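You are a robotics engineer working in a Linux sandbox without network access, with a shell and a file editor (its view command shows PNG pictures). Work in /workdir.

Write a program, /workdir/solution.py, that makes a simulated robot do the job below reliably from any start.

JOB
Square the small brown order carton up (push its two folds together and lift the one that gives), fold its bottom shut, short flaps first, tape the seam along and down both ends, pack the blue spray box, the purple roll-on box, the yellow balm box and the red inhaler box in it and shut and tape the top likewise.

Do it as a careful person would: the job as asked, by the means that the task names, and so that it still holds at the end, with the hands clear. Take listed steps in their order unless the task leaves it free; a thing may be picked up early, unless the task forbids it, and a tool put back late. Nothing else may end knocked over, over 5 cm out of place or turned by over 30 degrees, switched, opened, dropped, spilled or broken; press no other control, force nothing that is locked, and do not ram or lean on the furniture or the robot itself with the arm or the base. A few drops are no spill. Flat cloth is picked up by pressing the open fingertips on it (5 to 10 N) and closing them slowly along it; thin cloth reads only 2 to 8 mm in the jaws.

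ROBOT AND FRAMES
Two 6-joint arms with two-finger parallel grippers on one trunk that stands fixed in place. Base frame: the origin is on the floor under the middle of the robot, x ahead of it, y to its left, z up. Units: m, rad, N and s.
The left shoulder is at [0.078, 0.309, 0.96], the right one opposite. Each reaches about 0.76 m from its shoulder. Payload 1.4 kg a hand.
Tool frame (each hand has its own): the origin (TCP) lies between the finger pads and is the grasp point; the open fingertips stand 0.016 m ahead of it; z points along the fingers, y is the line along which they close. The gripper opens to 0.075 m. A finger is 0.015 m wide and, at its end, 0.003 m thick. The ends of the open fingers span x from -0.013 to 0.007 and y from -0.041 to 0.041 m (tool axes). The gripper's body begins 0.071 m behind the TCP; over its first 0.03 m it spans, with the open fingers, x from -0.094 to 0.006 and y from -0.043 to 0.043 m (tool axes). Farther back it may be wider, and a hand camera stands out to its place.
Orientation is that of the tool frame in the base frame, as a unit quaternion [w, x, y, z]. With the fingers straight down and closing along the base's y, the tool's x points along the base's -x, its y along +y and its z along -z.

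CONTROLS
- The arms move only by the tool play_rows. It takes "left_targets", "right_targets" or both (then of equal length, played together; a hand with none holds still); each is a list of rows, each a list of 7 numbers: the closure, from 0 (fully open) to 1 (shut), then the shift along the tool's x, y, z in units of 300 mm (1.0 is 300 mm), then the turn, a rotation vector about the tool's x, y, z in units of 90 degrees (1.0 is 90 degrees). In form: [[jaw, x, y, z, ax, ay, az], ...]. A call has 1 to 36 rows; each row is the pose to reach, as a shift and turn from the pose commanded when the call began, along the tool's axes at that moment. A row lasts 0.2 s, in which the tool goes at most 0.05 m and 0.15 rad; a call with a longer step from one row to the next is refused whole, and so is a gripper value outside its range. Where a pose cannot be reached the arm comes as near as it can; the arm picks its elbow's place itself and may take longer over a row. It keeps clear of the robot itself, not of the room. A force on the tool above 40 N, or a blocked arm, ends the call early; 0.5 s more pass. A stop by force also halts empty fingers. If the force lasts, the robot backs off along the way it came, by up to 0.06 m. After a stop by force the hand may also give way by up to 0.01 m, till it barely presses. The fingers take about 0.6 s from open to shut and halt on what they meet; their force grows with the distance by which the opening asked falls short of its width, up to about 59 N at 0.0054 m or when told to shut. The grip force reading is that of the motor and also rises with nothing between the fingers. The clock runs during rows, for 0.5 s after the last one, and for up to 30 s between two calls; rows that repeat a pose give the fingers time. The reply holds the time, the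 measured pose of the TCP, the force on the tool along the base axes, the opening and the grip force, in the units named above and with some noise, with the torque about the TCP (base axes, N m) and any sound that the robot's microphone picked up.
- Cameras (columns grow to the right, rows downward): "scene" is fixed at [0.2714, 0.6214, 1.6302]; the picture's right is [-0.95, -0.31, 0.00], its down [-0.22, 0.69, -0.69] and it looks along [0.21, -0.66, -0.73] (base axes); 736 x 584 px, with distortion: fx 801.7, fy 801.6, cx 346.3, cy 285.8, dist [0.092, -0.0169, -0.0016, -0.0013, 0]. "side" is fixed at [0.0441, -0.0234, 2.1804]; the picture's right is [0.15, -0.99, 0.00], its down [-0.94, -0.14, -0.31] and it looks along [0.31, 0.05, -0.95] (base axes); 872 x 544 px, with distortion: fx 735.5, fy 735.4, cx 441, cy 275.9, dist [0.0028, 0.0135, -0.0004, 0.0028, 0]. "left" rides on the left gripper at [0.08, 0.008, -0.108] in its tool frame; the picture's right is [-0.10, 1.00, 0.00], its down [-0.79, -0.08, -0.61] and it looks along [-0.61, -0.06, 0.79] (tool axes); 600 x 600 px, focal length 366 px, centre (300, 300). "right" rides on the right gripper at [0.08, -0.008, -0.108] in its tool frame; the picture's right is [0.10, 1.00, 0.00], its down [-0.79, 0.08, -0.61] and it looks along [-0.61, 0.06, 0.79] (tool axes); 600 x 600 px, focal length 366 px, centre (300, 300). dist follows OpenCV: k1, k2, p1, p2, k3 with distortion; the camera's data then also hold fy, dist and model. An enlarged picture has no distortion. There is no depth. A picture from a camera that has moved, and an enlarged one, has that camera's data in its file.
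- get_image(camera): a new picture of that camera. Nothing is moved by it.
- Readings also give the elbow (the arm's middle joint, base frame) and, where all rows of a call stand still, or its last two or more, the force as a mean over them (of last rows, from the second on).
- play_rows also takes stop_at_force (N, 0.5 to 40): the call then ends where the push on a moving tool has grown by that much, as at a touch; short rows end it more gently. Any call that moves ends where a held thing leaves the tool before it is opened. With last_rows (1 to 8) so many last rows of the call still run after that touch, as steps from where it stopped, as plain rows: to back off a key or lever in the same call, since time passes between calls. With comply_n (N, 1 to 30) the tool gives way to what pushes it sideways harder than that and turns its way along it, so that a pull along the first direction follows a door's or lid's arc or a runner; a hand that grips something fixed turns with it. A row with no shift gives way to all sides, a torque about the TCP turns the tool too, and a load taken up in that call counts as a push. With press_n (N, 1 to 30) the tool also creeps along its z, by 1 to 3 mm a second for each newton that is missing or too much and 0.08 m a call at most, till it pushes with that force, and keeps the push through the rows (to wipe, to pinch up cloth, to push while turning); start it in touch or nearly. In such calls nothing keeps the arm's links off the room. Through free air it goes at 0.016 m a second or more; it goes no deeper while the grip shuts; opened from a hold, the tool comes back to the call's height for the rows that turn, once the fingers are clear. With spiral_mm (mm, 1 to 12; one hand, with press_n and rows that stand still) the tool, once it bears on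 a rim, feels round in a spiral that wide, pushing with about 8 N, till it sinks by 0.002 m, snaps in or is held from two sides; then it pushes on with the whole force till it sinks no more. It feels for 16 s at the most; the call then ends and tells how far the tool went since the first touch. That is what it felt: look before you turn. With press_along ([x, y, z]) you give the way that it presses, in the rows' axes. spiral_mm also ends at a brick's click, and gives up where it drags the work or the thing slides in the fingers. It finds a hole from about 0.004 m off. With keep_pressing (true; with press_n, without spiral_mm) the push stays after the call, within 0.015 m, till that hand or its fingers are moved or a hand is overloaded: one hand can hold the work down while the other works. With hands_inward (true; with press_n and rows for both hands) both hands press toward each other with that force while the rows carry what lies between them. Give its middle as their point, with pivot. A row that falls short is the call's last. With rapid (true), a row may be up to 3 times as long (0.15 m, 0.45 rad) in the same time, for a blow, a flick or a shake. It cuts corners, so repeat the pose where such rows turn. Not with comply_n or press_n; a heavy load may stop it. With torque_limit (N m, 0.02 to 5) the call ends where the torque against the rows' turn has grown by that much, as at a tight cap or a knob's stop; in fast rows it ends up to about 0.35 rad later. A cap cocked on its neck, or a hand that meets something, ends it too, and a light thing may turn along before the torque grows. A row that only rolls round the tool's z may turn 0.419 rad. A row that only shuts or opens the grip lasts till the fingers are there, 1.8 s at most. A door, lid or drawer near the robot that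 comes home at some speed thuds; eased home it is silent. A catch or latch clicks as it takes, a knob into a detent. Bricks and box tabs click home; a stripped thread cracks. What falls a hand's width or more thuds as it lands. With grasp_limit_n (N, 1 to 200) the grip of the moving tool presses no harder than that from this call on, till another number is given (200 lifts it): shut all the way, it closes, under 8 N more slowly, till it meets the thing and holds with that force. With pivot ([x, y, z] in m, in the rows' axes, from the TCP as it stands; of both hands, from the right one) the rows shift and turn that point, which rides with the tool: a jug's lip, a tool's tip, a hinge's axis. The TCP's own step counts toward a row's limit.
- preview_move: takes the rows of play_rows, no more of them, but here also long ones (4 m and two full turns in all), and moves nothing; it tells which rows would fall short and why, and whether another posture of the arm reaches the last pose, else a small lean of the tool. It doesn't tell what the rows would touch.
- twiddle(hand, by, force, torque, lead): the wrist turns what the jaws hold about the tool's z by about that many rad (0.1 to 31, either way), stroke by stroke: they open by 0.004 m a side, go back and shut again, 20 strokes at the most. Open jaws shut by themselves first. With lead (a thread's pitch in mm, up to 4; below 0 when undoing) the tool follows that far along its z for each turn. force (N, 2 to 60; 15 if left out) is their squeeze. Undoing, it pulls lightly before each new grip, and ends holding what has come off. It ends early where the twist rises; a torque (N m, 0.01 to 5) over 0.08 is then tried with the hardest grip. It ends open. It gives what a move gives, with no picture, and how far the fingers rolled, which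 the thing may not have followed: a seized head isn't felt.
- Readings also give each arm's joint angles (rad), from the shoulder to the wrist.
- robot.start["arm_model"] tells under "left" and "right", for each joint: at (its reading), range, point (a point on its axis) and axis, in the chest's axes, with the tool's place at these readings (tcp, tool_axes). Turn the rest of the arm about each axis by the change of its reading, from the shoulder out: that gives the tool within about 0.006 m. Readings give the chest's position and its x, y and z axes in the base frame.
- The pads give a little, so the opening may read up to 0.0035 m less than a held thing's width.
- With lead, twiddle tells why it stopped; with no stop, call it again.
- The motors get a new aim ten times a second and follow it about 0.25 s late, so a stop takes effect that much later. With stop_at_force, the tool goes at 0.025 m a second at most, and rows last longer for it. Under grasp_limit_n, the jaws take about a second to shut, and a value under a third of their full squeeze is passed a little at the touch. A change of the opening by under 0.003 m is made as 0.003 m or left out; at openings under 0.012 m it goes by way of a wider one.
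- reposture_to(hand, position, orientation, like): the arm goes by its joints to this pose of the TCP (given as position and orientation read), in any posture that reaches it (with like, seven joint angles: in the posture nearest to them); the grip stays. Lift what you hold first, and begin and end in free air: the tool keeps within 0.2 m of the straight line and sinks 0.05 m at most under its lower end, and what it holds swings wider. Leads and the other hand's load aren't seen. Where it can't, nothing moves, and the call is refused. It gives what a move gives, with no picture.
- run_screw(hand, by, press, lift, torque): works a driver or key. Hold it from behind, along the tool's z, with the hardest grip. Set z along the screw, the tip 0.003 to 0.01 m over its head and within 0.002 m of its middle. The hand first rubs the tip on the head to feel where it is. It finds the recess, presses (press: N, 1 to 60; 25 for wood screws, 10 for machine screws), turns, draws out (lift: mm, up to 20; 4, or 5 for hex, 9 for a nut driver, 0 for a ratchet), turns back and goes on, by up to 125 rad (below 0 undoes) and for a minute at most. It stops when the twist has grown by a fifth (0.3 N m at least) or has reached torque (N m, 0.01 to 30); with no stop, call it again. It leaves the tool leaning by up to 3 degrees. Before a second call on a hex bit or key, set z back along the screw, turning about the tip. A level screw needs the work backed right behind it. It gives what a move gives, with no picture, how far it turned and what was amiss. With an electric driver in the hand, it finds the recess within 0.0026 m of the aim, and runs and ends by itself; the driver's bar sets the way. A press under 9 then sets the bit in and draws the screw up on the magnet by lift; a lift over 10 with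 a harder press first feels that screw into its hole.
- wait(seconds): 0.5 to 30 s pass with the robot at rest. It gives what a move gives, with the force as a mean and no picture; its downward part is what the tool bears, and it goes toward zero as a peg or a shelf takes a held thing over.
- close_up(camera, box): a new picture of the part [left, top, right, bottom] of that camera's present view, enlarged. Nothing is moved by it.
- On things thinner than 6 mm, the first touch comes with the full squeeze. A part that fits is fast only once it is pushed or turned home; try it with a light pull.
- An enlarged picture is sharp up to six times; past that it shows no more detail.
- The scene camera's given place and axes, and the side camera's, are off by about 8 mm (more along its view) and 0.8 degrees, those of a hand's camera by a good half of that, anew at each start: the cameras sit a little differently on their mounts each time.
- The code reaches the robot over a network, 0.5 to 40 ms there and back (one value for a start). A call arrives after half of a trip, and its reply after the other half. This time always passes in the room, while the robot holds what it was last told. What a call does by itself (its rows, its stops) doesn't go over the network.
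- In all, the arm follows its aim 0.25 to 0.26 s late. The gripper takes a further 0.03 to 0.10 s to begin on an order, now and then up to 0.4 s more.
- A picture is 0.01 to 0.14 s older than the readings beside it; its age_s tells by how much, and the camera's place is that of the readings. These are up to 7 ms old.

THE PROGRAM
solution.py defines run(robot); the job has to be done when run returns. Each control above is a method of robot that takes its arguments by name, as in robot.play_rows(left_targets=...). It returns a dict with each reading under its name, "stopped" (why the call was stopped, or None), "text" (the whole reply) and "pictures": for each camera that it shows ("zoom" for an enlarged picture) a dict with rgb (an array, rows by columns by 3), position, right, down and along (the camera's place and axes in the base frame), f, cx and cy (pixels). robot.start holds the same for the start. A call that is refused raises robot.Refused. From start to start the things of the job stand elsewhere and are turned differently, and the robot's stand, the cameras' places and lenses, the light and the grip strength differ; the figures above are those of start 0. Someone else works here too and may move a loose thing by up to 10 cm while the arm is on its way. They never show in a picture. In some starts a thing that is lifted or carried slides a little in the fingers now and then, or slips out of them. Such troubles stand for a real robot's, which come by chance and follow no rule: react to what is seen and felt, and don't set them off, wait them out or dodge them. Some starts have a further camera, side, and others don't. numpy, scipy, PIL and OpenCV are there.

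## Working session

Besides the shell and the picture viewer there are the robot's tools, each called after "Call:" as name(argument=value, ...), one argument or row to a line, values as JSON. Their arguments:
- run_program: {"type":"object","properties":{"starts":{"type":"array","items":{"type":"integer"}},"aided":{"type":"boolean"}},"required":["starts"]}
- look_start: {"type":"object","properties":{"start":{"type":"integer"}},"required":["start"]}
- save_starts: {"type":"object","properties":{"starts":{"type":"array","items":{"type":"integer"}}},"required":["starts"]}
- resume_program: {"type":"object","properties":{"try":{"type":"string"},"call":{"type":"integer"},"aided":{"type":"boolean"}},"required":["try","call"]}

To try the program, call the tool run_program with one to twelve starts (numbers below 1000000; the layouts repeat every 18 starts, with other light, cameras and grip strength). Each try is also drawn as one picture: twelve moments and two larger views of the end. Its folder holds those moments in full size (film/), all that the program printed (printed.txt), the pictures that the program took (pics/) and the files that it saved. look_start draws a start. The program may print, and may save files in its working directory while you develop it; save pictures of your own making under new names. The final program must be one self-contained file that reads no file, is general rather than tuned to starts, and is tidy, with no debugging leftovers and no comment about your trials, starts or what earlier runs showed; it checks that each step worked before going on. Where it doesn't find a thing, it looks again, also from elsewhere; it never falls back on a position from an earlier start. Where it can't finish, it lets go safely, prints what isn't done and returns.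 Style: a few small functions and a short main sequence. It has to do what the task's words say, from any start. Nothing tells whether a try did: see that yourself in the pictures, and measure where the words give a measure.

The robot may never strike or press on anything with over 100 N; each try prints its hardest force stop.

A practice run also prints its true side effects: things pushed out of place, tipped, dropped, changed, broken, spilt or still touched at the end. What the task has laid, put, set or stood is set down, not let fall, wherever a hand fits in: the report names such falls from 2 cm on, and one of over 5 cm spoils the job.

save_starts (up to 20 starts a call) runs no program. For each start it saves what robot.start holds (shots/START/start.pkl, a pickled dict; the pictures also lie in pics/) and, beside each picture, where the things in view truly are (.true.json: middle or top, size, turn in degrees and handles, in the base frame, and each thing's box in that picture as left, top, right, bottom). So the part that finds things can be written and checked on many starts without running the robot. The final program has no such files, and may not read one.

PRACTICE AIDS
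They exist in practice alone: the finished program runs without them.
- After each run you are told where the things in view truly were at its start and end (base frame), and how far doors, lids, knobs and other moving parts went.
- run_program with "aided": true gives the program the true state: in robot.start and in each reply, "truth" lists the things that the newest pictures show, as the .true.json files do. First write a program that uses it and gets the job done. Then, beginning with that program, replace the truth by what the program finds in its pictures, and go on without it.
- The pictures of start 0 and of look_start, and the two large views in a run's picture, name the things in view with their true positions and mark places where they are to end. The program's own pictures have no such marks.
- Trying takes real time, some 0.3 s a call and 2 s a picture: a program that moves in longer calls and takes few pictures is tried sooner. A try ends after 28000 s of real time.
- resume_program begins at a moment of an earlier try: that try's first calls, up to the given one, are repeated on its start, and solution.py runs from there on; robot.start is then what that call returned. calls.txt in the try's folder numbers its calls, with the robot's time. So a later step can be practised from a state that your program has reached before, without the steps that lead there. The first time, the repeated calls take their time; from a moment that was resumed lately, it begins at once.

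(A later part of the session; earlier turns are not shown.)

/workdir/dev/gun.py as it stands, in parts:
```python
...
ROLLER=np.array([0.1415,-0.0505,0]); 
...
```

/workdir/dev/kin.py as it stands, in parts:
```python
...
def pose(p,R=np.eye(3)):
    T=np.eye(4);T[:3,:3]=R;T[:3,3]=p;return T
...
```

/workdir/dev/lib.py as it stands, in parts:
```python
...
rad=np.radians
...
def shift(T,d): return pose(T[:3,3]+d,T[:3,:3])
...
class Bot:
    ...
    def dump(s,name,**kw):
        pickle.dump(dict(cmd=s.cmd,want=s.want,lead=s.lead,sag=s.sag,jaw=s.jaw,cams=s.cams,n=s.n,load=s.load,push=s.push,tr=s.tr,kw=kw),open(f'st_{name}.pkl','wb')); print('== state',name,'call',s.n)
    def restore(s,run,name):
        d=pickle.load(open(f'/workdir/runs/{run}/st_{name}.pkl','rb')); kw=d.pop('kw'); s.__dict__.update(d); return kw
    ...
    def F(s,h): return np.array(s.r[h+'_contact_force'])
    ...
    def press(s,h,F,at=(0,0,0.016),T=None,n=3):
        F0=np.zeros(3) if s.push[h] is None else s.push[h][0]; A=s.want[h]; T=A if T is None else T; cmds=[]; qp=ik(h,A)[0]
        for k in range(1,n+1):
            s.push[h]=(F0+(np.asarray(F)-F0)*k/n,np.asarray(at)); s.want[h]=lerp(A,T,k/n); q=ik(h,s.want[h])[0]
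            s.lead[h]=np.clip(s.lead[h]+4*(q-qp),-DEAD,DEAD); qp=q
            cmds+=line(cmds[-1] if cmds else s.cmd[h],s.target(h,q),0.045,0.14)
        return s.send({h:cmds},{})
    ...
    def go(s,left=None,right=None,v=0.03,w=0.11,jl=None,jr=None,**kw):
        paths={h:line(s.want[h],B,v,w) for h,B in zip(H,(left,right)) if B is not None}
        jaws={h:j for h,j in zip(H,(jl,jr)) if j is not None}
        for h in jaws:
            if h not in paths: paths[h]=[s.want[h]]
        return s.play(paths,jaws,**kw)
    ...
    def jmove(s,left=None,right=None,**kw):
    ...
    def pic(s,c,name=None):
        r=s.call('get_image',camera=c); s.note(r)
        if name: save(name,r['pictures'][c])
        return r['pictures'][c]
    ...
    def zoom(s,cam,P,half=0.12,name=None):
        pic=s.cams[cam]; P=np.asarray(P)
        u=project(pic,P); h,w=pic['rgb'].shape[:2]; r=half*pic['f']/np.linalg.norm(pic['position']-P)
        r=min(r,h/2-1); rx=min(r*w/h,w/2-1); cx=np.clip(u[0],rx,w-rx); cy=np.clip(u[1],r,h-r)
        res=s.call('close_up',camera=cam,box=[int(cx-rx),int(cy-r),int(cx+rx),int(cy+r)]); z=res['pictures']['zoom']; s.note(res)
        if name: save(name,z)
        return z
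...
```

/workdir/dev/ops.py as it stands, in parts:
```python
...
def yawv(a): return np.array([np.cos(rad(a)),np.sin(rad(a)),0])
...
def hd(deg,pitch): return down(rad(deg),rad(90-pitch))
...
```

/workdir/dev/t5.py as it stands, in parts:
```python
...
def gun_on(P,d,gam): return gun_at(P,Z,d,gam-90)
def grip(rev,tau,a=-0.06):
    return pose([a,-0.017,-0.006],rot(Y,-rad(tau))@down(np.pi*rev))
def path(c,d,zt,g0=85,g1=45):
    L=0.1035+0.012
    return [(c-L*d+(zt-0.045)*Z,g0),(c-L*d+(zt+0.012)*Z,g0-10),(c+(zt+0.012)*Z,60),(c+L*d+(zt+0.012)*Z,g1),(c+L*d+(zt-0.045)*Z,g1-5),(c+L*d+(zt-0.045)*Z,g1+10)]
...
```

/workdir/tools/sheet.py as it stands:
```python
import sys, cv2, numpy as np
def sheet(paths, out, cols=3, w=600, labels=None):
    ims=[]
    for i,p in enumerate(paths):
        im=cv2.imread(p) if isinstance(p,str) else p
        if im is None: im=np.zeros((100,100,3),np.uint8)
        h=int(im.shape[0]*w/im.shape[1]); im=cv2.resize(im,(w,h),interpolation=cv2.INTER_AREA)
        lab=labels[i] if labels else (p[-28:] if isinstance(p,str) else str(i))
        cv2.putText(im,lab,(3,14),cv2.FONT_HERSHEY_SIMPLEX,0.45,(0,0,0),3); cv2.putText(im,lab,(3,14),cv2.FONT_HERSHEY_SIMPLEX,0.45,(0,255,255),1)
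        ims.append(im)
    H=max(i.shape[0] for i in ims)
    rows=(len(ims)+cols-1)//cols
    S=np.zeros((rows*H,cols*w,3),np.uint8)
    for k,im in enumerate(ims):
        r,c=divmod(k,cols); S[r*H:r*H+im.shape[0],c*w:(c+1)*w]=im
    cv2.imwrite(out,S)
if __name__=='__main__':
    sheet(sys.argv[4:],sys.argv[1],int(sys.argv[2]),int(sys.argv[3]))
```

```bash
cd /workdir; cat dev/lib.py; echo ------; cat dev/ops.py; echo -----; cat dev/t5.py; echo ----; cat dev/gun.py
```

```text
import numpy as np, pickle, cv2, time, os
from kin import *
from vis import *
np.set_printoptions(precision=4,suppress=True,linewidth=200)
H=('left','right')
DEAD=np.array([0.006,0.020,0.017,0.013,0.013,0.013]); BIAS=np.array([0,-0.002,-0.004,0,0,0]); KP=np.array([80,80,80,10,10,10.])
rad=np.radians
def down(yaw=0.0,tilt=0.0):
    return rot(Z,yaw)@rot(Y,-tilt)@np.diag([-1.,1,-1])
def lerp(A,B,t): return pose(A[:3,3]+(B[:3,3]-A[:3,3])*t,A[:3,:3]@Rot.from_rotvec(rv(A[:3,:3].T@B[:3,:3])*t).as_matrix())
def gap(A,B): return np.linalg.norm(B[:3,3]-A[:3,3]),np.linalg.norm(rv(A[:3,:3].T@B[:3,:3]))
def tip(p,R,off=(0,0,0.016)): return pose(np.asarray(p,float)-R@np.asarray(off,float),R)
def shift(T,d): return pose(T[:3,3]+d,T[:3,:3])
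def line(A,Bs,v=0.03,w=0.11):
    out=[]
    if isinstance(Bs,np.ndarray): Bs=[Bs]
    for B in Bs:
        d,a=gap(A,B); n=int(max(1,np.ceil(d/v-1e-6),np.ceil(a/w-1e-6)))
        out+=[lerp(A,B,(k+1)/n) for k in range(n)]; A=B
    return out
class Bot:
    def __init__(s,robot):
        s.robot=robot; s.r=robot.start; s.n=0
        s.cmd={h:s.at(h) for h in H}; s.want=dict(s.cmd); s.lead={h:np.zeros(6) for h in H}; s.sag={h:np.zeros(6) for h in H}; s.load={h:None for h in H}; s.push={h:None for h in H}
        s.jaw={h:float(np.clip(1-s.r[h+'_opening']/0.075,0,1)) if s.r[h+'_gripper_force']<3 else 1.0 for h in H}; s.cams=robot.start.get('pictures'); s.states={}; s.tr={}
    def dump(s,name,**kw):
        pickle.dump(dict(cmd=s.cmd,want=s.want,lead=s.lead,sag=s.sag,jaw=s.jaw,cams=s.cams,n=s.n,load=s.load,push=s.push,tr=s.tr,kw=kw),open(f'st_{name}.pkl','wb')); print('== state',name,'call',s.n)
    def restore(s,run,name):
        d=pickle.load(open(f'/workdir/runs/{run}/st_{name}.pkl','rb')); kw=d.pop('kw'); s.__dict__.update(d); return kw
    def at(s,h): return pose(s.r[h+'_position'],q2R(s.r[h+'_orientation']))
    def q(s,h): return q6(s.r[h+'_joint angles'])
    def F(s,h): return np.array(s.r[h+'_contact_force'])
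    def call(s,name,**kw):
        r=getattr(s.robot,name)(**kw); s.n+=1
        if 'left_position' in r: s.r=r
        return r
    def send(s,cmds,jaws,**kw):
        n=max(len(p) for p in cmds.values())
        for i in range(0,n,36):
            a={}
            for h,p in cmds.items():
                p=(list(p)+[p[-1]]*n)[i:min(n,i+36)]; C=inv(s.cmd[h]); j=jaws.get(h,s.jaw[h]); s.jaw[h]=j
                a[h+'_targets']=[[float(j)]+[float(v) for v in list((C@T)[:3,3]/0.3)+list(rv((C@T)[:3,:3])/(np.pi/2))] for T in p]
                s.cmd[h]=p[-1]
            r=s.call('play_rows',**a,**kw)
            if r['stopped']:
                print('STOP',s.n,r['stopped'])
                for h in cmds: s.cmd[h]=s.want[h]=s.at(h); s.lead[h]=np.zeros(6); s.sag[h]=np.zeros(6)
                return r
            extra=[l for l in r['text'].split('\n') if not l.startswith(('t:','left_','right_','chest','stops so far','left joints allow','right joints allow'))]
            if extra: print('   NOTE',s.n,extra)
            if 'out of reach' in r['text'] and getattr(s,'strict',True): raise RuntimeError('fell short')
        return r
    def bend(s,h,q):
        R=fk(h,q)[:3,:3]; w=np.zeros(6)
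        if s.load[h] is not None: f=s.load[h][0]*Z; w+=np.r_[f,np.cross(R@s.load[h][1],f)]
        if s.push[h] is not None: f=np.asarray(s.push[h][0],float); w+=np.r_[f,np.cross(R@s.push[h][1],f)]
        return jac(h,q).T@w/KP
    def press(s,h,F,at=(0,0,0.016),T=None,n=3):
        F0=np.zeros(3) if s.push[h] is None else s.push[h][0]; A=s.want[h]; T=A if T is None else T; cmds=[]; qp=ik(h,A)[0]
        for k in range(1,n+1):
            s.push[h]=(F0+(np.asarray(F)-F0)*k/n,np.asarray(at)); s.want[h]=lerp(A,T,k/n); q=ik(h,s.want[h])[0]
            s.lead[h]=np.clip(s.lead[h]+4*(q-qp),-DEAD,DEAD); qp=q
            cmds+=line(cmds[-1] if cmds else s.cmd[h],s.target(h,q),0.045,0.14)
        return s.send({h:cmds},{})
    def target(s,h,q): return fk(h,np.clip(q+s.lead[h]+BIAS+s.sag[h]+s.bend(h,q),LO+0.005,HI-0.005))
    def play(s,paths,jaws={},**kw):
        n=max(len(p) for p in paths.values()); cmds={h:[] for h in paths}; last={h:s.cmd[h] for h in paths}; qp={h:ik(h,s.want[h])[0] for h in paths}; worst={h:(1,0) for h in paths}
        for k in range(n):
            new={}
            for h,p in paths.items():
                T=p[min(k,len(p)-1)]; q,m=ik(h,T); s.want[h]=T
                if m<worst[h][0]: worst[h]=(m,q)
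                s.lead[h]=np.clip(s.lead[h]+4*(q-qp[h]),-DEAD,DEAD); qp[h]=q; new[h]=s.target(h,q)
            m=int(max(max(np.ceil(gap(last[h],new[h])[0]/0.048),np.ceil(gap(last[h],new[h])[1]/0.145),1) for h in paths))
            for h in paths: cmds[h]+=[lerp(last[h],new[h],(i+1)/m) for i in range(m)]
            last=new
        for h in paths:
            if worst[h][0]<-0.02: raise RuntimeError(f'reach {h} {worst[h]}')
        return s.send(cmds,jaws,**kw)
    def go(s,left=None,right=None,v=0.03,w=0.11,jl=None,jr=None,**kw):
        paths={h:line(s.want[h],B,v,w) for h,B in zip(H,(left,right)) if B is not None}
        jaws={h:j for h,j in zip(H,(jl,jr)) if j is not None}
        for h in jaws:
            if h not in paths: paths[h]=[s.want[h]]
        return s.play(paths,jaws,**kw)
    def settle(s,hs,n=2):
        for _ in range(n):
            for h in hs:
                e=ik(h,s.want[h])[0]-s.q(h); e[abs(e)<0.0025]=0
                s.lead[h]=np.where(e!=0,np.sign(e)*DEAD,s.lead[h]) if False else s.lead[h]
                rev=(e*s.lead[h]<0)
                s.lead[h]=np.where(rev,np.sign(e)*DEAD*0.8,s.lead[h]); s.sag[h]=s.sag[h]+np.where(rev,0.5,1)*e
            s.play({h:[s.want[h]] for h in hs})
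    def learn(s,hs,gain=0.8,cap=0.03):
        for h in hs:
            q=ik(h,s.want[h])[0]; e=q-s.q(h); e[abs(e)<0.002]=0; new=s.sag[h]+gain*e
            d=np.linalg.norm(jac(h,q)[:3]@new); s.sag[h]=new*min(1,cap/max(d,1e-9))
    def track(s,cap=0.04,n=1,**kw):
        hs=[h for h in H if kw.get(h) is not None]; s.go(**kw)
        for i in range(n):
            s.learn(hs,cap=cap)
            if i<n-1: s.play({h:[s.want[h]] for h in hs})
    def relax(s,*hs):
        for h in hs: s.sag[h]=np.zeros(6)
    def jmove(s,left=None,right=None,**kw):
        paths={}
        for h,B in zip(H,(left,right)):
            if B is None: continue
            a=ik(h,s.want[h])[0]; c,m=ik(h,B)
            if m<0: print('  !! jmove reach',h,m,c)
            P=[fk(h,a+(c-a)*t) for t in np.linspace(0,1,21)]; G=np.array([gap(u,v) for u,v in zip(P,P[1:])]).max(0)*20; n=int(max(1,np.ceil(G[0]/0.04),np.ceil(G[1]/0.13)))
            paths[h]=[fk(h,a+(c-a)*(k+1)/n) for k in range(n)]; s.sag[h]=np.zeros(6)
        return s.play(paths,**kw)
    def err(s,h):
        A=s.at(h);C=s.want[h]; return (A[:3,3]-C[:3,3])*1000,np.degrees(rv(A[:3,:3]@C[:3,:3].T))
    def show(s,tag='',hs=H):
        print(s.n,tag,' | '.join('%s e%s%s F%s op%.1f'%(h[0],s.err(h)[0].round(0),s.err(h)[1].round(0),s.F(h).round(0),s.r[h+'_opening']*1000) for h in hs).replace('. ',' ').replace('.]',']').replace('  ',' '))
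    def pic(s,c,name=None):
        r=s.call('get_image',camera=c); s.note(r)
        if name: save(name,r['pictures'][c])
        return r['pictures'][c]
    def note(s,r):
        s.now={t['name'].replace('small brown order ','').replace('carton ',''):t for t in r.get('truth',[])}; s.tr.update(s.now)
    def state(s,tag=''):
        t=s.now; c=t.get('carton',{})
        print('  T',tag,c.get('centre'),c.get('yaw'),c.get('tilt'),' '.join('%s%.0f'%(''.join(w[0] for w in k.split()),v['now']) for k,v in sorted(t.items()) if 'now' in v and abs(v['now'])>2.5 and k not in ('back wall',)))
    def zoom(s,cam,P,half=0.12,name=None):
        pic=s.cams[cam]; P=np.asarray(P)
        u=project(pic,P); h,w=pic['rgb'].shape[:2]; r=half*pic['f']/np.linalg.norm(pic['position']-P)
        r=min(r,h/2-1); rx=min(r*w/h,w/2-1); cx=np.clip(u[0],rx,w-rx); cy=np.clip(u[1],r,h-r)
        res=s.call('close_up',camera=cam,box=[int(cx-rx),int(cy-r),int(cx+rx),int(cy+r)]); z=res['pictures']['zoom']; s.note(res)
        if name: save(name,z)
        return z
def save(name,pic):
    cv2.imwrite(f'my_{name}.png',pic['rgb'][...,::-1]); pickle.dump(pic,open(f'my_{name}.pkl','wb'))
def wrench(b,h):
    """external joint torques beyond the friction band"""
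    e=b.q(h)-ik(h,b.cmd[h])[0]+BIAS
    return KP*e
def touch(b,hs,dirn=-Z,far=0.04,step=0.004,lim=0.007):
    """step along dirn until each hand lags by lim; returns measured poses"""
    done={}; base={h:float((b.want[h][:3,3]-b.at(h)[:3,3])@dirn) for h in hs}
    for k in range(int(far/step)):
        mv={h:shift(b.want[h],dirn*step) for h in hs if h not in done}
        if not mv: break
        b.go(**mv)
        for h in mv:
            lag=float((b.want[h][:3,3]-b.at(h)[:3,3])@dirn)
            if lag>lim+max(0,base[h]): done[h]=b.at(h)
    for h in hs: print('   touch',h,(done[h]@[0,0,0.016,1])[:3] if h in done else None,b.F(h))
    return done
------
from lib import *
def chuck(c,u,pitch,beta=rad(62),half=0.1035):
    w=np.cross(Z,u); m=w*np.cos(pitch)-Z*np.sin(pitch)
    return tip(c-half*u,aim(u*np.sin(beta)+m*np.cos(beta),x=-u*np.cos(beta)+m*np.sin(beta)))
def yawv(a): return np.array([np.cos(rad(a)),np.sin(rad(a)),0])
from col import *
def hd(deg,pitch): return down(rad(deg),rad(90-pitch))
class Top:
    """mouth of the standing carton: c centre at short-hinge height, seam heading"""
    def __init__(s,c,head): s.c=np.array(c,float); s.h=head; s.d=yawv(head); s.n=yawv(head-90)
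    def P(s,a,n,z): return s.c+a*s.d+n*s.n+z*Z
    def short(s,sg,ang,r,out=0.002):
        a=rad(ang); return s.P(sg*(0.1-r*np.sin(a)+out*np.cos(a)),0,r*np.cos(a)+out*np.sin(a))
    def long(s,sg,ang,r,out=0.002,a0=0):
        a=rad(ang); return s.P(a0,sg*(0.075-r*np.sin(a)+out*np.cos(a)),0.004+r*np.cos(a)+out*np.sin(a))
-----
from gun import *
from ops import yawv
from col import *
def gun_on(P,d,gam): return gun_at(P,Z,d,gam-90)
def grip(rev,tau,a=-0.06):
    return pose([a,-0.017,-0.006],rot(Y,-rad(tau))@down(np.pi*rev))
def path(c,d,zt,g0=85,g1=45):
    L=0.1035+0.012
    return [(c-L*d+(zt-0.045)*Z,g0),(c-L*d+(zt+0.012)*Z,g0-10),(c+(zt+0.012)*Z,60),(c+L*d+(zt+0.012)*Z,g1),(c+L*d+(zt-0.045)*Z,g1-5),(c+L*d+(zt-0.045)*Z,g1+10)]
if __name__=='__main__':
  for rev,tau in ((0,20),(0,40),(0,55),(1,0),(1,25)):
    print('rev',rev,'tau',tau); G=grip(rev,tau)
    for x in (0.36,0.42,0.48,0.54):
        row=''
        for y in (0.05,-0.05,-0.15,-0.25,-0.35):
            ok=[]
            for h in range(-180,180,10):
                m=min(ik('right',gun_on(P,yawv(h),g)@G)[1] for zt in (0.925,0.85) for P,g in path(np.array([x,y,0]),yawv(h),zt))
                if m>0.02: ok.append(h)
            runs=[]
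            for h in ok:
                if runs and runs[-1][1]==h-10: runs[-1][1]=h
                else: runs.append([h,h])
            row+='%-22s'%(' '.join('%d..%d'%tuple(r) for r in runs) or '-')
        print('  ',x,row)
----
from lib import *
ROLLER=np.array([0.1415,-0.0505,0]); 
def gunpose(t): return pose(t['centre'],rot(Z,rad(t['yaw'])))
def gripT(a=-0.06,tilt=20,dz=-0.006): return pose([a,-0.017,dz],down(0,rad(tilt)))
def gun_at(P,n,d,phi):
    """gun pose with roller centre at P; n surface normal, d travel direction; phi contact direction in gun frame"""
    # gun frame at phi=-90: a=-d, b=n
    c=np.cross(-d,n); R=np.column_stack([-d,n,c])@rot(Z,-rad(phi+90))
    return pose(P-R@ROLLER,R)
```

Call:
resume_program(
  try="051_start3",
  call=287,
  aided=true,
)

```text
start 3: the program ran to its end; ended at 775 s after 29 calls; force stops 0; side effects: order gun is still touched; picture: runs/054_start3/film.png
truly, at the start (base frame, m): small brown order carton middle [0.395, -0.147, 0.742], turned -108.0 degrees; blue spray box middle [0.285, 0.301, 0.757], turned 43.0 degrees; small brown order carton inside top [0.35, -0.133, 0.818], turned -108.0 degrees; purple roll-on box middle [0.448, 0.285, 0.757], turned -118.0 degrees; yellow balm box middle [0.401, 0.141, 0.757], turned 2.0 degrees; red inhaler box middle [0.385, 0.06, 0.781], turned 4.0 degrees; small brown order carton left bottom flap middle [0.319, -0.097, 0.748], turned to 0.0 degrees (shut 90.0, open 0.0); small brown order carton front bottom flap middle [0.308, -0.12, 0.742], turned to 0.0 degrees (shut 90.0, open 0.0); small brown order carton left wall middle [0.403, -0.124, 0.748], turned to 2.0 degrees (shut 90.0, open 0.0); small brown order carton back bottom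 flap middle [0.262, -0.262, 0.751], turned to 0.0 degrees (shut 90.0, open 0.0); small brown order carton right bottom flap middle [0.258, -0.287, 0.744], turned to -0.0 degrees (shut 90.0, open 0.0); small brown order carton back wall middle [0.349, -0.29, 0.751], turned to 178.0 degrees (shut 90.0, open 0.0); small brown order carton left top flap middle [0.486, -0.15, 0.748], turned to 0.0 degrees (shut 90.0, open 0.0); small brown order carton front top flap middle [0.482, -0.175, 0.742], turned to 0.0 degrees (shut 90.0, open 0.0); small brown order carton right wall middle [0.342, -0.314, 0.744], turned to 2.0 degrees (shut 90.0, open 0.0); carton leaflet middle [0.638, 0.12, 0.873], turned -90.0 degrees
truly, at the end (base frame, m): small brown order carton middle [0.481, -0.083, 0.869], turned 91.0 degrees; blue spray box middle [0.285, 0.301, 0.757], turned 43.0 degrees; small brown order carton inside top [0.404, -0.085, 0.916], turned 91.0 degrees; purple roll-on box middle [0.448, 0.285, 0.757], turned -118.0 degrees; yellow balm box middle [0.401, 0.142, 0.757], turned 2.0 degrees; red inhaler box middle [0.442, 0.303, 0.816], turned 50.0 degrees; red tape gun middle [0.418, 0.163, 1.014], turned -86.0 degrees; small brown order carton right wall middle [0.402, 0.02, 0.869], turned to 88.2 degrees (shut 90.0, open 0.0); small brown order carton right bottom flap middle [0.402, -0.019, 0.918], turned to 89.9 degrees (shut 90.0, open 0.0); carton leaflet middle [0.648, 0.135, 0.873], turned -88.0 degrees; small brown order carton front bottom flap middle [0.443, -0.084, 0.922], turned to 90.2 degrees (shut 90.0, open 0.0); small brown order carton back bottom flap middle [0.365, -0.081, 0.922], turned to 90.2 degrees (shut 90.0, open 0.0); brown gift tray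 middle [0.5, 0.5, 0.755], turned -90.0 degrees; small brown order carton back wall middle [0.327, -0.081, 0.869], turned to 91.8 degrees (shut 90.0, open 0.0); small brown order carton left bottom flap middle [0.406, -0.146, 0.918], turned to 89.9 degrees (shut 90.0, open 0.0); small brown order carton front top flap middle [0.48, -0.083, 0.778], turned to 1.1 degrees (shut 90.0, open 0.0)
truly, parts that move: small brown order carton left bottom flap turns from 90 (shut) to 0 (open) degrees: 0 at the start, 0 to 90 on the way, 89.9 at the end; small brown order carton front bottom flap turns from 90 (shut) to 0 (open) degrees: 0 at the start, 0 to 90.3 on the way, 90.2 at the end; small brown order carton left wall turns from 90 (shut) to 0 (open) degrees: 2 at the start, 2 to 88.2 on the way, 88.2 at the end; small brown order carton back bottom flap turns from 90 (shut) to 0 (open) degrees: 0 at the start, 0 to 90.3 on the way, 90.2 at the end; small brown order carton right bottom flap turns from 90 (shut) to 0 (open) degrees: -0 at the start, -0 to 90 on the way, 89.9 at the end; small brown order carton back wall turns from 90 (shut) to 0 (open) degrees: 178 at the start, 91.8 to 178 on the way, 91.8 at the end; small brown order carton left top flap turns from 90 (shut) to 0 (open) degrees: 0 at the start, 0 to 0 on the way, 0 at the end; small brown order carton front top flap turns from 90 (shut) to 0 (open) degrees: 0 at the start, 0 to 3.4 on the way, 1.1 at the end
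290 press l e[ 2 -3 -0][ 0 -0 -0] F[-3 1 15] op39.6 | r e[-2 5 4][ 2 -1 1] F[-0 -6 -3] op21.8
  T ([0.414, -0.221, 1.023], [0.863, 1.182]) [0.482, -0.072, 0.869] 91.0 90 bbf90 btf3 fbf90 ftf3 lbf90 lw88 rbf90 rw88
   NOTE 292 ['heard: rip, rip']
292 up l e[ 2 -3 -0][ 0 -0 -0] F[-2 1 16] op39.6 | r e[-3 4 4][ 2 -2 1] F[ 2 -6 -9] op21.8
  T ([0.412, -0.221, 1.061], [0.901, 1.221]) [0.482, -0.072, 0.869] 91.0 90 bbf90 btf3 fbf90 ftf3 lbf90 lw88 rbf90 rw88
294 edge l e[ 2 -3 -0][ 0 -0 -0] F[-3 1 16] op39.6 | r e[-3 8 12][ 4 -3 2] F[-2 -3 -9] op21.8
  T ([0.414, -0.209, 1.081], [0.922, 1.24]) [0.482, -0.072, 0.869] 91.0 90 bbf90 btf3 fbf90 ftf3 lbf90 lw88 rbf90 rw88
296 top l e[ 2 -3 -0][ 0 -0 -0] F[-2 1 15] op39.6 | r e[-3 8 8][ 4 -2 3] F[-3 -4 -4] op21.8
  T ([0.415, -0.175, 1.083], [0.921, 1.244]) [0.482, -0.072, 0.869] 91.0 90 bbf90 btf3 fbf90 ftf3 lbf90 lw88 rbf90 rw88
   NOTE 298 ['heard: rip']
   NOTE 299 ['heard: rip, rip']
299 mid l e[ 2 -3 -1][ 0 -1 -0] F[-2 1 14] op39.6 | r e[-2 4 7][ 3 -1 1] F[-1 -5 0] op21.8
  T ([0.414, -0.097, 1.083], [0.921, 1.246]) [0.482, -0.072, 0.869] 91.0 90 bbf90 btf3 fbf90 ftf3 lbf90 lw88 rbf90 rw88
== state x call 300
303 left off l e[ 1 -2 2][ 0 -0 -1] F[ 0 -0 -4] op39.6 | r e[-2 5 8][ 3 -1 1] F[-1 -4 1] op21.8
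  T ([0.414, -0.096, 1.083], [0.921, 1.246]) [0.482, -0.072, 0.869] 91.0 90 bbf90 fbf90 ftf3 lbf90 lw88 rbf90 rw88
306 end l e[-0 0 4][ 0 -0 0] F[ 0 -0 -4] op39.6 | r e[-2 4 9][ 5 -1 2] F[-2 -9 -1] op21.8
  T ([0.416, 0.081, 1.074], [0.918, 1.23]) [0.482, -0.072, 0.869] 91.0 90 bbf90 fbf90 lbf90 lw88 rbf90 rw88
== state y call 307
308 corner l e[-0 0 4][ 0 -0 0] F[ 1 -0 -3] op39.6 | r e[-2 -1 4][ 3 -1 1] F[ -3 -10 -6] op21.8
  T ([0.416, 0.103, 1.064], [0.914, 1.215]) [0.481, -0.073, 0.869] 91.0 90 bbf90 fbf90 lbf90 rbf90 rw88
   NOTE 310 ['heard: snap']
310 over l e[0 0 4][ 0 -0 0] F[ 0 0 -4] op39.6 | r e[-3 -4 14][ 2 -1 0] F[ -4 -12 -3] op21.8
  T ([0.415, 0.115, 1.058], [0.911, 1.204]) [0.481, -0.073, 0.869] 91.0 90 bbf90 fbf90 lbf90 rbf90 rw88
312 down l e[0 1 4][ 0 -1 0] F[ 1 -1 -2] op39.6 | r e[-1 -3 11][ 1 -1 -0] F[ 0 2 -2] op21.8
  T ([0.414, 0.113, 1.016], [0.871, 1.16]) [0.481, -0.083, 0.869] 91.0 90 bbf90 fbf90 lbf90 rbf90 rw88
314 away l e[0 1 5][ 0 -1 0] F[ 1 -1 -3] op39.6 | r e[ 0 -5 12][ 2 -1 -1] F[ -4 -14 -5] op21.8
  T ([0.418, 0.163, 1.014], [0.869, 1.16]) [0.481, -0.083, 0.869] 91.0 90 bbf90 fbf90 lbf90 rbf90 rw88
```

```bash
cd /workdir/runs/054_start3; python3 ../../tools/sheet.py ../../v/a.png 3 520 my_a.png my_c.png my_d.png my_e.png my_f.png my_g.png; ls
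```

```text
calls.txt
film
film.png
my_a.pkl
my_a.png
my_b.pkl
my_b.png
my_c.pkl
my_c.png
my_d.pkl
my_d.png
my_e.pkl
my_e.png
my_f.pkl
my_f.png
my_g.pkl
my_g.png
my_l.pkl
my_l.png
pics
printed.txt
solution.py
st_x.pkl
st_y.pkl
```

View /workdir/v/a.png

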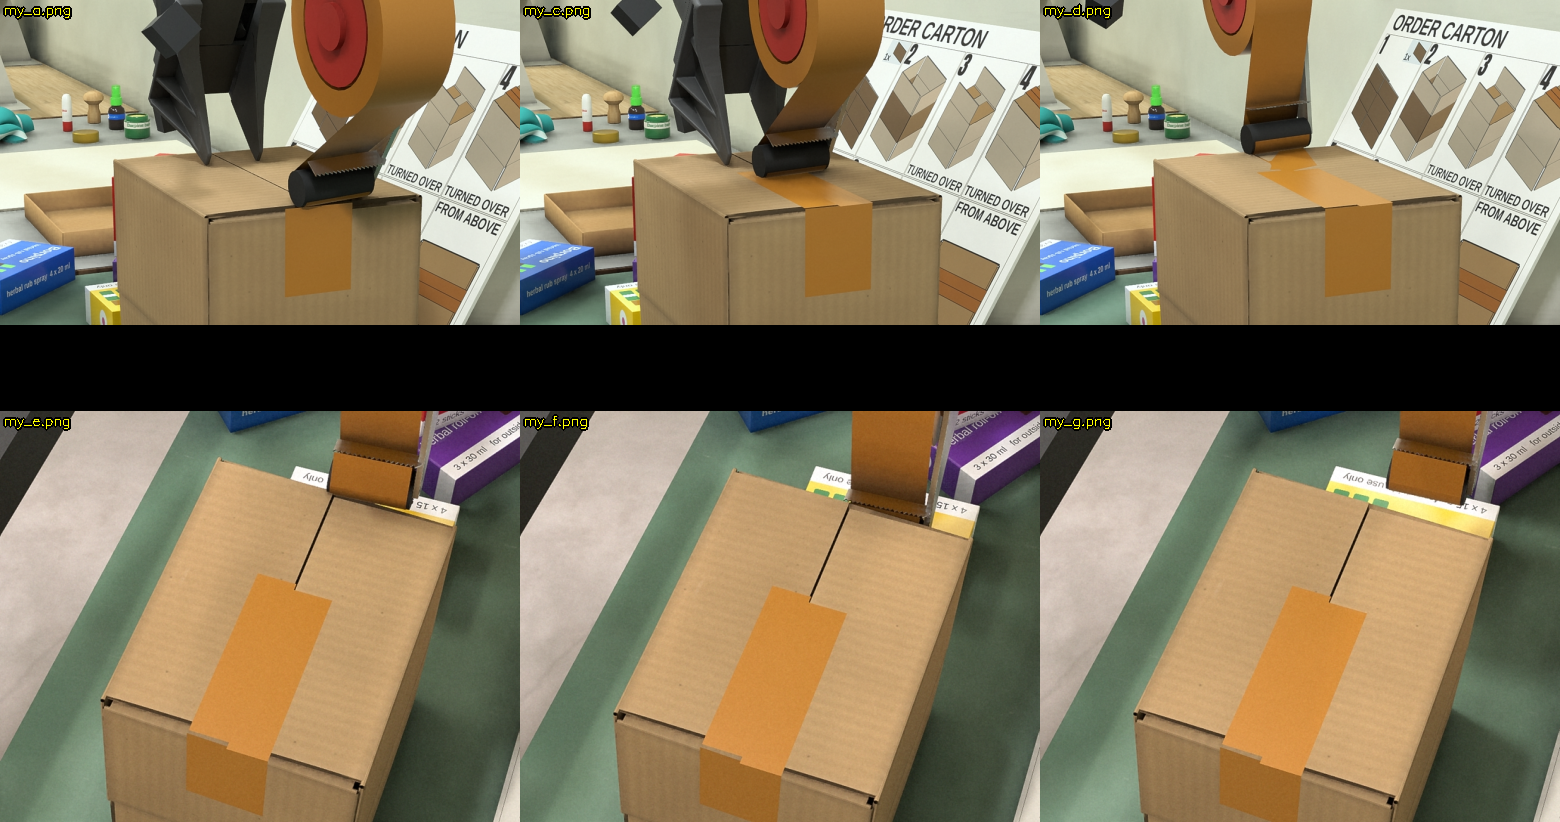

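```bash
cd /workdir
ls runs/054_start3/pics | tail -8; cat runs/054_start3/pics/$(ls runs/054_start3/pics | grep true | tail -1) 2>/dev/null | head -c 1500; echo; cat dev/solid.py dev/col.py dev/kin.py; tail -25 runs/053_start3/printed.txt
```

```text
368_zoom.json
368_zoom.png
370_zoom.json
370_zoom.png
372_zoom.json
372_zoom.png
373_left.json
373_left.png

from col import *
from scipy.spatial import ConvexHull
import itertools
def box(x,y,z): return np.array(list(itertools.product(x,y,z)),float)
def finger(s,op):
    P=np.array([[0.006,0,0.016],[-0.006,0,0.016],[0.006,0.003,0.016],[-0.006,0.003,0.016],[0.006,0,-0.07],[0.006,0.022,-0.055],[0.006,0.022,-0.07],[-0.094,0,-0.05],[-0.094,0.022,-0.055],[-0.094,0,-0.07],[-0.094,0.022,-0.07]]); P[:,1]=s*(P[:,1]+op/2); return P
def cyl(c,ax,r,l):
    ax=np.asarray(ax,float); e1=unit(np.cross(ax,[0.3,0.5,0.7])); e2=np.cross(ax,e1); a=np.arange(8)*np.pi/4
    return np.array([np.asarray(c)+s*l/2*ax+r*(np.cos(t)*e1+np.sin(t)*e2) for s in (-1,1) for t in a])
def prep(P):
    h=ConvexHull(P); pts=[]
    for f in h.simplices:
        n=int(max(2,np.ceil(np.ptp(P[f],axis=0).max()/0.012)))
        pts+=[(i*P[f[0]]+j*P[f[1]]+(n-i-j)*P[f[2]])/n for i in range(n+1) for j in range(n+1-i)]
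    pts=np.array(pts); _,k=np.unique((pts/0.008).round(),axis=0,return_index=True)
    return np.r_[P,pts[k]],np.unique(h.equations.round(5),axis=0)
_c={}
def parts(op):
    if op not in _c: _c[op]=[(3,*prep(finger(1,op))),(3,*prep(finger(-1,op))),(3,*prep(box((-0.094,0.006),(-0.045,0.045),(-0.1,-0.071)))),(3,*prep(cyl([-0.044,0,-0.135],Z,0.032,0.08))),(3,*prep(box((-0.02,0.097),(-0.015,0.015),(-0.125,-0.1)))),
        (2,*prep(cyl([0,0,0],X,0.034,0.08))),(1,*prep(cyl([0.074,0,0.065],Z,0.034,0.07))),(1,*prep(box((-0.03,0.08),(-0.035,0.035),(-0.03,0.06)))),(0,*prep(box((0,0.245),(-0.03,0.03),(0.03,0.09))))]
    return _c[op]
def solid(h,T,op=0.0):
    F=frames(h,ik(h,T)[0]); return [(P@F[l,:3,:3].T+F[l,:3,3],np.c_[E[:,:3]@F[l,:3,:3].T,E[:,3]-E[:,:3]@F[l,:3,:3].T@F[l,:3,3]]) for l,P,E in parts(op)]
def body(P,T=np.eye(4)):
    P,E=prep(P); return [(P@T[:3,:3].T+T[:3,3],np.c_[E[:,:3]@T[:3,:3].T,E[:,3]-E[:,:3]@T[:3,:3].T@T[:3,3]])]
def dist(A,B):
    PA=np.concatenate([a[0] for a in A]); PB=np.concatenate([a[0] for a in B])
    return float(min(min((PA@E[:,:3].T+E[:,3]).max(1).min() for _,E in B),min((PB@E[:,:3].T+E[:,3]).max(1).min() for _,E in A)))
if __name__=='__main__':
    import pickle
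    A=pickle.load(open('../runs/032_start3/arms.pkl','rb')); hit=[];free=[]
    for Q,b,t,j in A:
        if b and b[0]>1 and "other arm" in t.split(';')[0]:
            k=b[0]-1; d=[dist(*[solid(h,fk(h,Q[h][i]),0.075*(1-j)) for h in ('left','right')]) for i in (k,k-1)]; hit.append(d[0]); free.append(d[1])
    print(np.percentile(hit,[5,25,50,75,90,97]).round(3),np.percentile(free,[3,10,25,50,75]).round(3))
from kin import *
_x=np.load('/workdir/dev/col.npy'); LINK=np.array([3]*11+[2]*3+[1]*3+[0]*3); SPH=_x[:80].reshape(20,4); BODY=_x[80:]
def frames(h,q):
    s=SG[h]; R=rot(Z,s*q[0]); p=np.array([0.06,-0.3*s,0.96])+R@[0.02,0,0]
    R=R@rot(Y,q[1]); p=p+R@[0,0,0.264]
    R=R@rot(Y,q[2]-np.pi/2); F1=pose(p,R); p=p+R@[0.245,0,0.06]
    R=R@rot(Y,q[3]); F2=pose(p,R); p=p+R@[0.0741,0,0]
    R=R@rot(Z,-s*(q[4]-np.pi/2)); F3=pose(p,R); R=R@rot(X,s*q[5])@R0
    return np.array([F1,F2,F3,pose(p+R@[0.044,0,0.1662],R)])
def balls(h,T):
    G=frames(h,ik(h,T)[0])[LINK]; return np.einsum('kij,kj->ki',G[:,:3,:3],SPH[:,:3])+G[:,:3,3]
def gap_body(h,T):
    P=balls(h,T); a,b,c,px,pr,br,bz=BODY
    db=np.linalg.norm(np.maximum(np.stack([P[:,0]-a,abs(P[:,1])-c,P[:,2]-b],-1),0),axis=-1)
    ds=np.linalg.norm(np.stack([P[:,0]-0.06,abs(P[:,1])-0.3,np.maximum(P[:,2]-bz,0)],-1),axis=-1)-br+(LINK==0)
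    return float((np.minimum(np.minimum(db,ds),np.hypot(P[:,0]-px,P[:,1])-pr)-SPH[:,3]).min())
def gap_arms(L,R):
    P,Q=balls('left',L),balls('right',R); return float((np.linalg.norm(P[:,None]-Q,axis=-1)-SPH[:,3,None]-SPH[:,3]).min())
import numpy as np
from scipy.spatial.transform import Rotation as Rot
X,Y,Z=np.eye(3)
def rot(axis,a): return Rot.from_rotvec(np.asarray(axis,float)/np.linalg.norm(axis)*a).as_matrix()
def unit(v): v=np.asarray(v,float); return v/np.linalg.norm(v)
def pose(p,R=np.eye(3)):
    T=np.eye(4);T[:3,:3]=R;T[:3,3]=p;return T
def inv(T): return pose(-T[:3,:3].T@T[:3,3],T[:3,:3].T)
def rv(R): return Rot.from_matrix(R).as_rotvec()
def q2R(q): return Rot.from_quat([q[1],q[2],q[3],q[0]]).as_matrix()
def R2q(R):
    x,y,z,w=Rot.from_matrix(R).as_quat(); return [float(w),float(x),float(y),float(z)]
def aim(z,x=None,y=None):
    z=unit(z)
    if y is None: y=np.cross(z,x)
    y=unit(y-z*(np.asarray(y)@z)); return np.column_stack([np.cross(y,z),y,z])
R0=np.array([[0,0,1],[0,1,0],[-1,0,0]],float)
SG={'left':-1,'right':1}
LO=np.array([-2.58309,-1.53589,0.03491,-1.53589,0.03491,-2.05949]);HI=np.array([3.01942,2.05949,3.05433,1.53589,3.10669,2.05949])
def q6(q7): return np.array([q7[0],q7[1],q7[3],q7[4],q7[5],q7[6]])
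def q7(q): return [float(v) for v in [q[0],q[1],0,q[2],q[3],q[4],q[5]]]
def fk(h,q,pts=False):
    s=SG[h]; R=rot(Z,s*q[0]); p=np.array([0.06,-0.3*s,0.96])+R@[0.02,0,0]; P=[p]
    R=R@rot(Y,q[1]); p=p+R@[0,0,0.264]; P.append(p)
    R=R@rot(Y,q[2]-np.pi/2); p=p+R@[0.245,0,0.06]; P.append(p)
    R=R@rot(Y,q[3]); p=p+R@[0.0741,0,0]; P.append(p)
    R=R@rot(Z,-s*(q[4]-np.pi/2))@rot(X,s*q[5])@R0
    T=pose(p+R@[0.044,0,0.1662],R)
    return (T,P) if pts else T
def ik(h,T):
    """all solutions with margin (rad; reach margin folded in through the elbow)"""
    s=SG[h]; R=T[:3,:3]; w=T[:3,3]-R@[0.044,0,0.1662]-[0.06,-0.3*s,0.96]
    out=[]
    for flip in (0,):
        az=np.arctan2(w[1],w[0])+flip*np.pi
        M=rot(Z,-az)@R@R0.T
        a=np.arcsin(np.clip(M[1,0],-1,1)); pitch=np.arctan2(-M[2,0],M[0,0]); roll=np.arctan2(-M[1,2],M[1,1])
        r=np.hypot(w[0],w[1])*(1-2*flip)-0.02-0.0741*np.cos(pitch); z=w[2]+0.0741*np.sin(pitch)
        l1,l2=0.264,np.hypot(0.245,0.06); d=np.hypot(r,z)
        c=(d*d-l1*l1-l2*l2)/(2*l1*l2); e=np.arccos(np.clip(c,-1,1))
        q2=np.arctan2(r,z)-np.arctan2(l2*np.sin(e),l1+l2*np.cos(e)); q3=e+np.arctan2(0.06,0.245)
        q4=(pitch-q2-q3+np.pi/2+np.pi)%(2*np.pi)-np.pi
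        q=np.array([s*az,q2,q3,q4,np.pi/2-s*a,s*roll])
        m=min((q-LO).min(),(HI-q).min(),(l1+l2-d)*10)
        out.append((q,m))
    return out[0]
def jac(h,q):
    T=fk(h,q); J=np.zeros((6,6))
    for j in range(6):
        d=np.zeros(6); d[j]=1e-5; U=fk(h,q+d); J[:,j]=np.r_[U[:3,3]-T[:3,3],rv(U[:3,:3]@T[:3,:3].T)]/1e-5
    return J
   NOTE 290 ['heard: rip']
291 press l e[ 2 -3 -0][ 0 -0 -0] F[-2 1 16] op39.6 | r e[-2 2 -1][ 1 -1 1] F[-4 -9 -8] op21.8
  T  [0.482, -0.072, 0.869] 91.0 90 bbf90 btf3 fbf90 ftf3 lbf90 lw88 rbf90 rw88
  gun ([0.407, -0.22, 1.029], -88.0, 90, [0.869, 1.189]) []
   NOTE 293 ['heard: rip']
293 up l e[ 2 -3 -0][ 0 -1 -0] F[-1 1 16] op39.6 | r e[-4 0 2][ 1 -1 1] F[ 1 -5 -10] op21.8
  T  [0.482, -0.071, 0.869] 91.0 90 bbf90 btf3 fbf90 ftf3 lbf90 lw88 rbf90 rw88
  gun ([0.406, -0.22, 1.046], -80.0, 91, [0.886, 1.206]) []
   NOTE 295 ['heard: rip']
295 up l e[ 2 -3 -0][ 0 -1 -0] F[-1 1 16] op39.6 | r e[-4 -0 4][ 1 -2 0] F[ 0 -4 -10] op21.8
  T  [0.482, -0.071, 0.869] 91.0 90 bbf90 btf3 fbf90 ftf3 lbf90 lw88 rbf90 rw88
  gun ([0.406, -0.22, 1.063], -77.0, 91, [0.903, 1.223]) []
   NOTE 297 ['heard: rip']
   NOTE 298 ['heard: snap']
298 top l e[ 2 -4 -0][ 0 -1 -0] F[-2 0 16] op39.6 | r e[ -6 -7 -57][-5 8 -0] F[-2 -6 -7] op21.8
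  T  [0.482, -0.072, 0.869] 91.0 90 bbf90 btf3 fbf90 ftf3 lbf90 lw88 rbf90 rw88
  gun ([0.398, -0.167, 1.033], -102.0, 82, [0.867, 1.199]) []
300 top l e[ 2 -4 -0][ 0 -1 -0] F[-2 0 15] op39.6 | r e[ -4 -27 -51][-10  7 -5] F[ -1 -10 -5] op21.8
  T  [0.482, -0.071, 0.869] 91.0 90 bbf90 btf3 fbf90 ftf4 lbf90 lw88 rbf90 rw88
  gun ([0.398, -0.136, 1.043], -100.0, 84, [0.884, 1.202]) []
303 off l e[ 2 -4 -0][ 0 -1 -0] F[-1 0 16] op39.6 | r e[-3 -9 5][-0 -1 -2] F[ 1 -0 -8] op21.8
  T  [0.482, -0.071, 0.869] 91.0 90 bbf90 btf3 fbf90 ftf4 lbf90 lw88 rbf90 rw88
  gun ([0.407, -0.11, 1.122], -87.0, 91, [0.958, 1.286]) []
```

```bash
cd /workdir; python3 -c "
import pickle
d=pickle.load(open('runs/054_start3/st_y.pkl','rb')); print(d['tr']['red tape gun']); print(d['tr']['carton']); print(list(d['tr']))
d=pickle.load(open('runs/054_start3/st_x.pkl','rb')); print(d['tr']['red tape gun'])
"
```

```text
{'name': 'red tape gun', 'centre': [0.416, 0.081, 1.074], 'size': [0.307, 0.125, 0.058], 'yaw': -83.0, 'tilt': 92, 'foot_top_z': [0.918, 1.23], 'handles': [[0.408, 0.157, 1.131]]}
{'name': 'small brown order carton', 'centre': [0.482, -0.072, 0.869], 'size': [0.2, 0.106, 0.004], 'yaw': 91.0, 'tilt': 90, 'foot_top_z': [0.816, 0.922]}
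['carton', 'blue spray box', 'inside', 'purple roll-on box', 'yellow balm box', 'red inhaler box', 'left bottom flap', 'front bottom flap', 'left wall', 'back bottom flap', 'right bottom flap', 'back wall', 'left top flap', 'front top flap', 'right wall', 'leaflet', 'right top flap', 'back top flap', 'red tape gun', 'brown gift tray']
{'name': 'red tape gun', 'centre': [0.414, -0.097, 1.083], 'size': [0.307, 0.125, 0.058], 'yaw': -75.0, 'tilt': 92, 'foot_top_z': [0.921, 1.246], 'handles': [[0.41, -0.065, 1.173]]}
```

```bash
cd /workdir; cat > solution.py <<'E'
import sys; sys.path.insert(0,'/workdir/dev')
from t5 import *
from ops import *
from solid import *
c=np.array([0.406,-0.072,0.9255]); d=yawv(91); gr=pose([0.009,-0.005,0],rot(Z,rad(-6)))@pose([0,0,0.004])@grip(1,0); AT=(inv(gr)@np.r_[ROLLER,1])[:3]
def W(a,z,g): return gun_on(c+a*d+z*Z,d,g)@gr
E=0.1155
def run(robot):
    b=Bot(robot); b.restore('054_start3','x')
    def see(tag,name=None,cam='side'):
        b.zoom(cam,c+0.03*d,0.12,name); t=b.now.get('red tape gun'); k=b.now.get('carton')
        e=np.array(t['handles'][0])-t['centre']; g=np.arctan2(e[2],e@d)+rad(10.9); p=np.array(t['centre'])-c+0.1415*(-np.cos(g)*d-np.sin(g)*Z)+0.0505*(np.sin(g)*d-np.cos(g)*Z)
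        print(b.n,tag,'roller a%.0f z%.0f g%.0f'%(p@d*1000,p[2]*1000,np.degrees(g)),'F',b.F('right').round(0),k and k['centre'])
    b.press('left',0*Z); T=b.want['left']; b.go(left=[shift(T,0.03*Z+0.02*d),shift(T,0.06*Z+0.12*d)]); b.jmove(left=pose([0.42,0.4,1.05],hd(0,60)))
    b.press('right',-12*Z+2*d,AT)
    for a,g in ((0.02,75),(0.04,62),(0.06,50),(0.08,42)):
        b.go(right=W(a,0.012,g),v=0.004,w=0.03); see('top')
    see('end','a'); b.dump('x')
    b.go(right=W(0.095,0.010,40),v=0.003); see('edge')
    b.press('right',-6*Z,AT,T=W(0.1,0.008,38)); see('corner'); b.press('right',-3*Z,AT,T=W(0.105,0.002,38)); see('over','b','scene')
    for z in (-0.01,-0.025,-0.04,-0.055):
        b.press('right',-2*Z,AT,T=W(0.108,z,36),n=4); see('down','c','scene')
    b.go(right=W(E+0.05,-0.055,36),v=0.005); see('away','d','scene'); b.pic('left','l')
E
```

```text
(no output)
```

Call:
resume_program(
  try="054_start3",
  call=300,
  aided=true,
)

```text
start 3: the program ran to its end; ended at 786 s after 30 calls; force stops 0; side effects: order gun is still touched; picture: runs/055_start3/film.png
truly, at the start (base frame, m): small brown order carton middle [0.395, -0.147, 0.742], turned -108.0 degrees; blue spray box middle [0.285, 0.301, 0.757], turned 43.0 degrees; small brown order carton inside top [0.35, -0.133, 0.818], turned -108.0 degrees; purple roll-on box middle [0.448, 0.285, 0.757], turned -118.0 degrees; yellow balm box middle [0.401, 0.141, 0.757], turned 2.0 degrees; red inhaler box middle [0.385, 0.06, 0.781], turned 4.0 degrees; small brown order carton left bottom flap middle [0.319, -0.097, 0.748], turned to 0.0 degrees (shut 90.0, open 0.0); small brown order carton front bottom flap middle [0.308, -0.12, 0.742], turned to 0.0 degrees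 (shut 90.0, open 0.0); small brown order carton left wall middle [0.403, -0.124, 0.748], turned to 2.0 degrees (shut 90.0, open 0.0); small brown order carton back bottom flap middle [0.262, -0.262, 0.751], turned to 0.0 degrees (shut 90.0, open 0.0); small brown order carton right bottom flap middle [0.258, -0.287, 0.744], turned to -0.0 degrees (shut 90.0, open 0.0); small brown order carton back wall middle [0.349, -0.29, 0.751], turned to 178.0 degrees (shut 90.0, open 0.0); small brown order carton left top flap middle [0.486, -0.15, 0.748], turned to 0.0 degrees (shut 90.0, open 0.0); small brown order carton front top flap middle [0.482, -0.175, 0.742], turned to 0.0 degrees (shut 90.0, open 0.0); small brown order carton right wall middle [0.342, -0.314, 0.744], turned to 2.0 degrees (shut 90.0, open 0.0); carton leaflet middle [0.638, 0.12, 0.873], turned -90.0 degrees
truly, at the end (base frame, m): small brown order carton middle [0.48, -0.085, 0.869], turned 91.0 degrees; blue spray box middle [0.285, 0.301, 0.757], turned 43.0 degrees; small brown order carton inside top [0.403, -0.087, 0.916], turned 91.0 degrees; purple roll-on box middle [0.448, 0.285, 0.757], turned -118.0 degrees; yellow balm box middle [0.401, 0.142, 0.757], turned 2.0 degrees; red inhaler box middle [0.442, 0.303, 0.816], turned 50.0 degrees; red tape gun middle [0.419, 0.173, 0.995], turned -86.0 degrees; small brown order carton right wall middle [0.401, 0.018, 0.869], turned to 88.2 degrees (shut 90.0, open 0.0); small brown order carton right bottom flap middle [0.401, -0.021, 0.918], turned to 90.0 degrees (shut 90.0, open 0.0); carton leaflet middle [0.648, 0.135, 0.873], turned -88.0 degrees; small brown order carton front bottom flap middle [0.442, -0.086, 0.922], turned to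 90.3 degrees (shut 90.0, open 0.0); small brown order carton back bottom flap middle [0.364, -0.083, 0.922], turned to 90.2 degrees (shut 90.0, open 0.0); brown gift tray middle [0.5, 0.5, 0.755], turned -90.0 degrees; small brown order carton back wall middle [0.326, -0.083, 0.869], turned to 91.8 degrees (shut 90.0, open 0.0); small brown order carton left bottom flap middle [0.405, -0.148, 0.918], turned to 90.0 degrees (shut 90.0, open 0.0); small brown order carton front top flap middle [0.479, -0.085, 0.778], turned to 1.3 degrees (shut 90.0, open 0.0)
truly, parts that move: small brown order carton left bottom flap turns from 90 (shut) to 0 (open) degrees: 0 at the start, 0 to 90 on the way, 90 at the end; small brown order carton front bottom flap turns from 90 (shut) to 0 (open) degrees: 0 at the start, 0 to 90.3 on the way, 90.3 at the end; small brown order carton left wall turns from 90 (shut) to 0 (open) degrees: 2 at the start, 2 to 88.2 on the way, 88.2 at the end; small brown order carton back bottom flap turns from 90 (shut) to 0 (open) degrees: 0 at the start, 0 to 90.3 on the way, 90.2 at the end; small brown order carton right bottom flap turns from 90 (shut) to 0 (open) degrees: -0 at the start, -0 to 90 on the way, 90 at the end; small brown order carton back wall turns from 90 (shut) to 0 (open) degrees: 178 at the start, 91.8 to 178 on the way, 91.8 at the end; small brown order carton left top flap turns from 90 (shut) to 0 (open) degrees: 0 at the start, 0 to 0 on the way, 0 at the end; small brown order carton front top flap turns from 90 (shut) to 0 (open) degrees: 0 at the start, 0 to 4 on the way, 1.3 at the end
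306 top roller a17 z10 g75 F [-2. -5.  5.] [0.483, -0.072, 0.869]
   NOTE 307 ['heard: rip, rip']
308 top roller a36 z10 g61 F [-2. -6.  6.] [0.483, -0.072, 0.869]
310 top roller a66 z10 g52 F [-3. -8.  5.] [0.483, -0.072, 0.869]
312 top roller a80 z10 g43 F [ -2. -10.   5.] [0.483, -0.072, 0.869]
313 end roller a80 z10 g43 F [ -2. -10.   5.] [0.483, -0.072, 0.869]
== state x call 313
315 edge roller a100 z10 g42 F [-3. -9.  4.] [0.483, -0.064, 0.874]
317 corner roller a100 z9 g39 F [ -2. -10.  -0.] [0.483, -0.072, 0.869]
319 over roller a100 z9 g38 F [ -3. -11.  -3.] [0.483, -0.072, 0.869]
321 down roller a101 z10 g34 F [-4. -9. -2.] [0.482, -0.072, 0.869]
323 down roller a100 z10 g33 F [0. 2. 6.] [0.482, -0.072, 0.869]
325 down roller a107 z-13 g34 F [-0. -0.  2.] [0.48, -0.085, 0.869]
327 down roller a106 z-49 g34 F [-1.  0. -1.] [0.48, -0.085, 0.869]
   NOTE 328 ['heard: snap']
329 away roller a159 z-54 g36 F [ -4. -14.  -5.] [0.48, -0.085, 0.869]
```

```bash
cd /workdir/runs/055_start3; python3 ../../tools/sheet.py ../../v/a.png 2 700 my_a.png my_b.png my_c.png my_d.png
```

```text
(no output)
```

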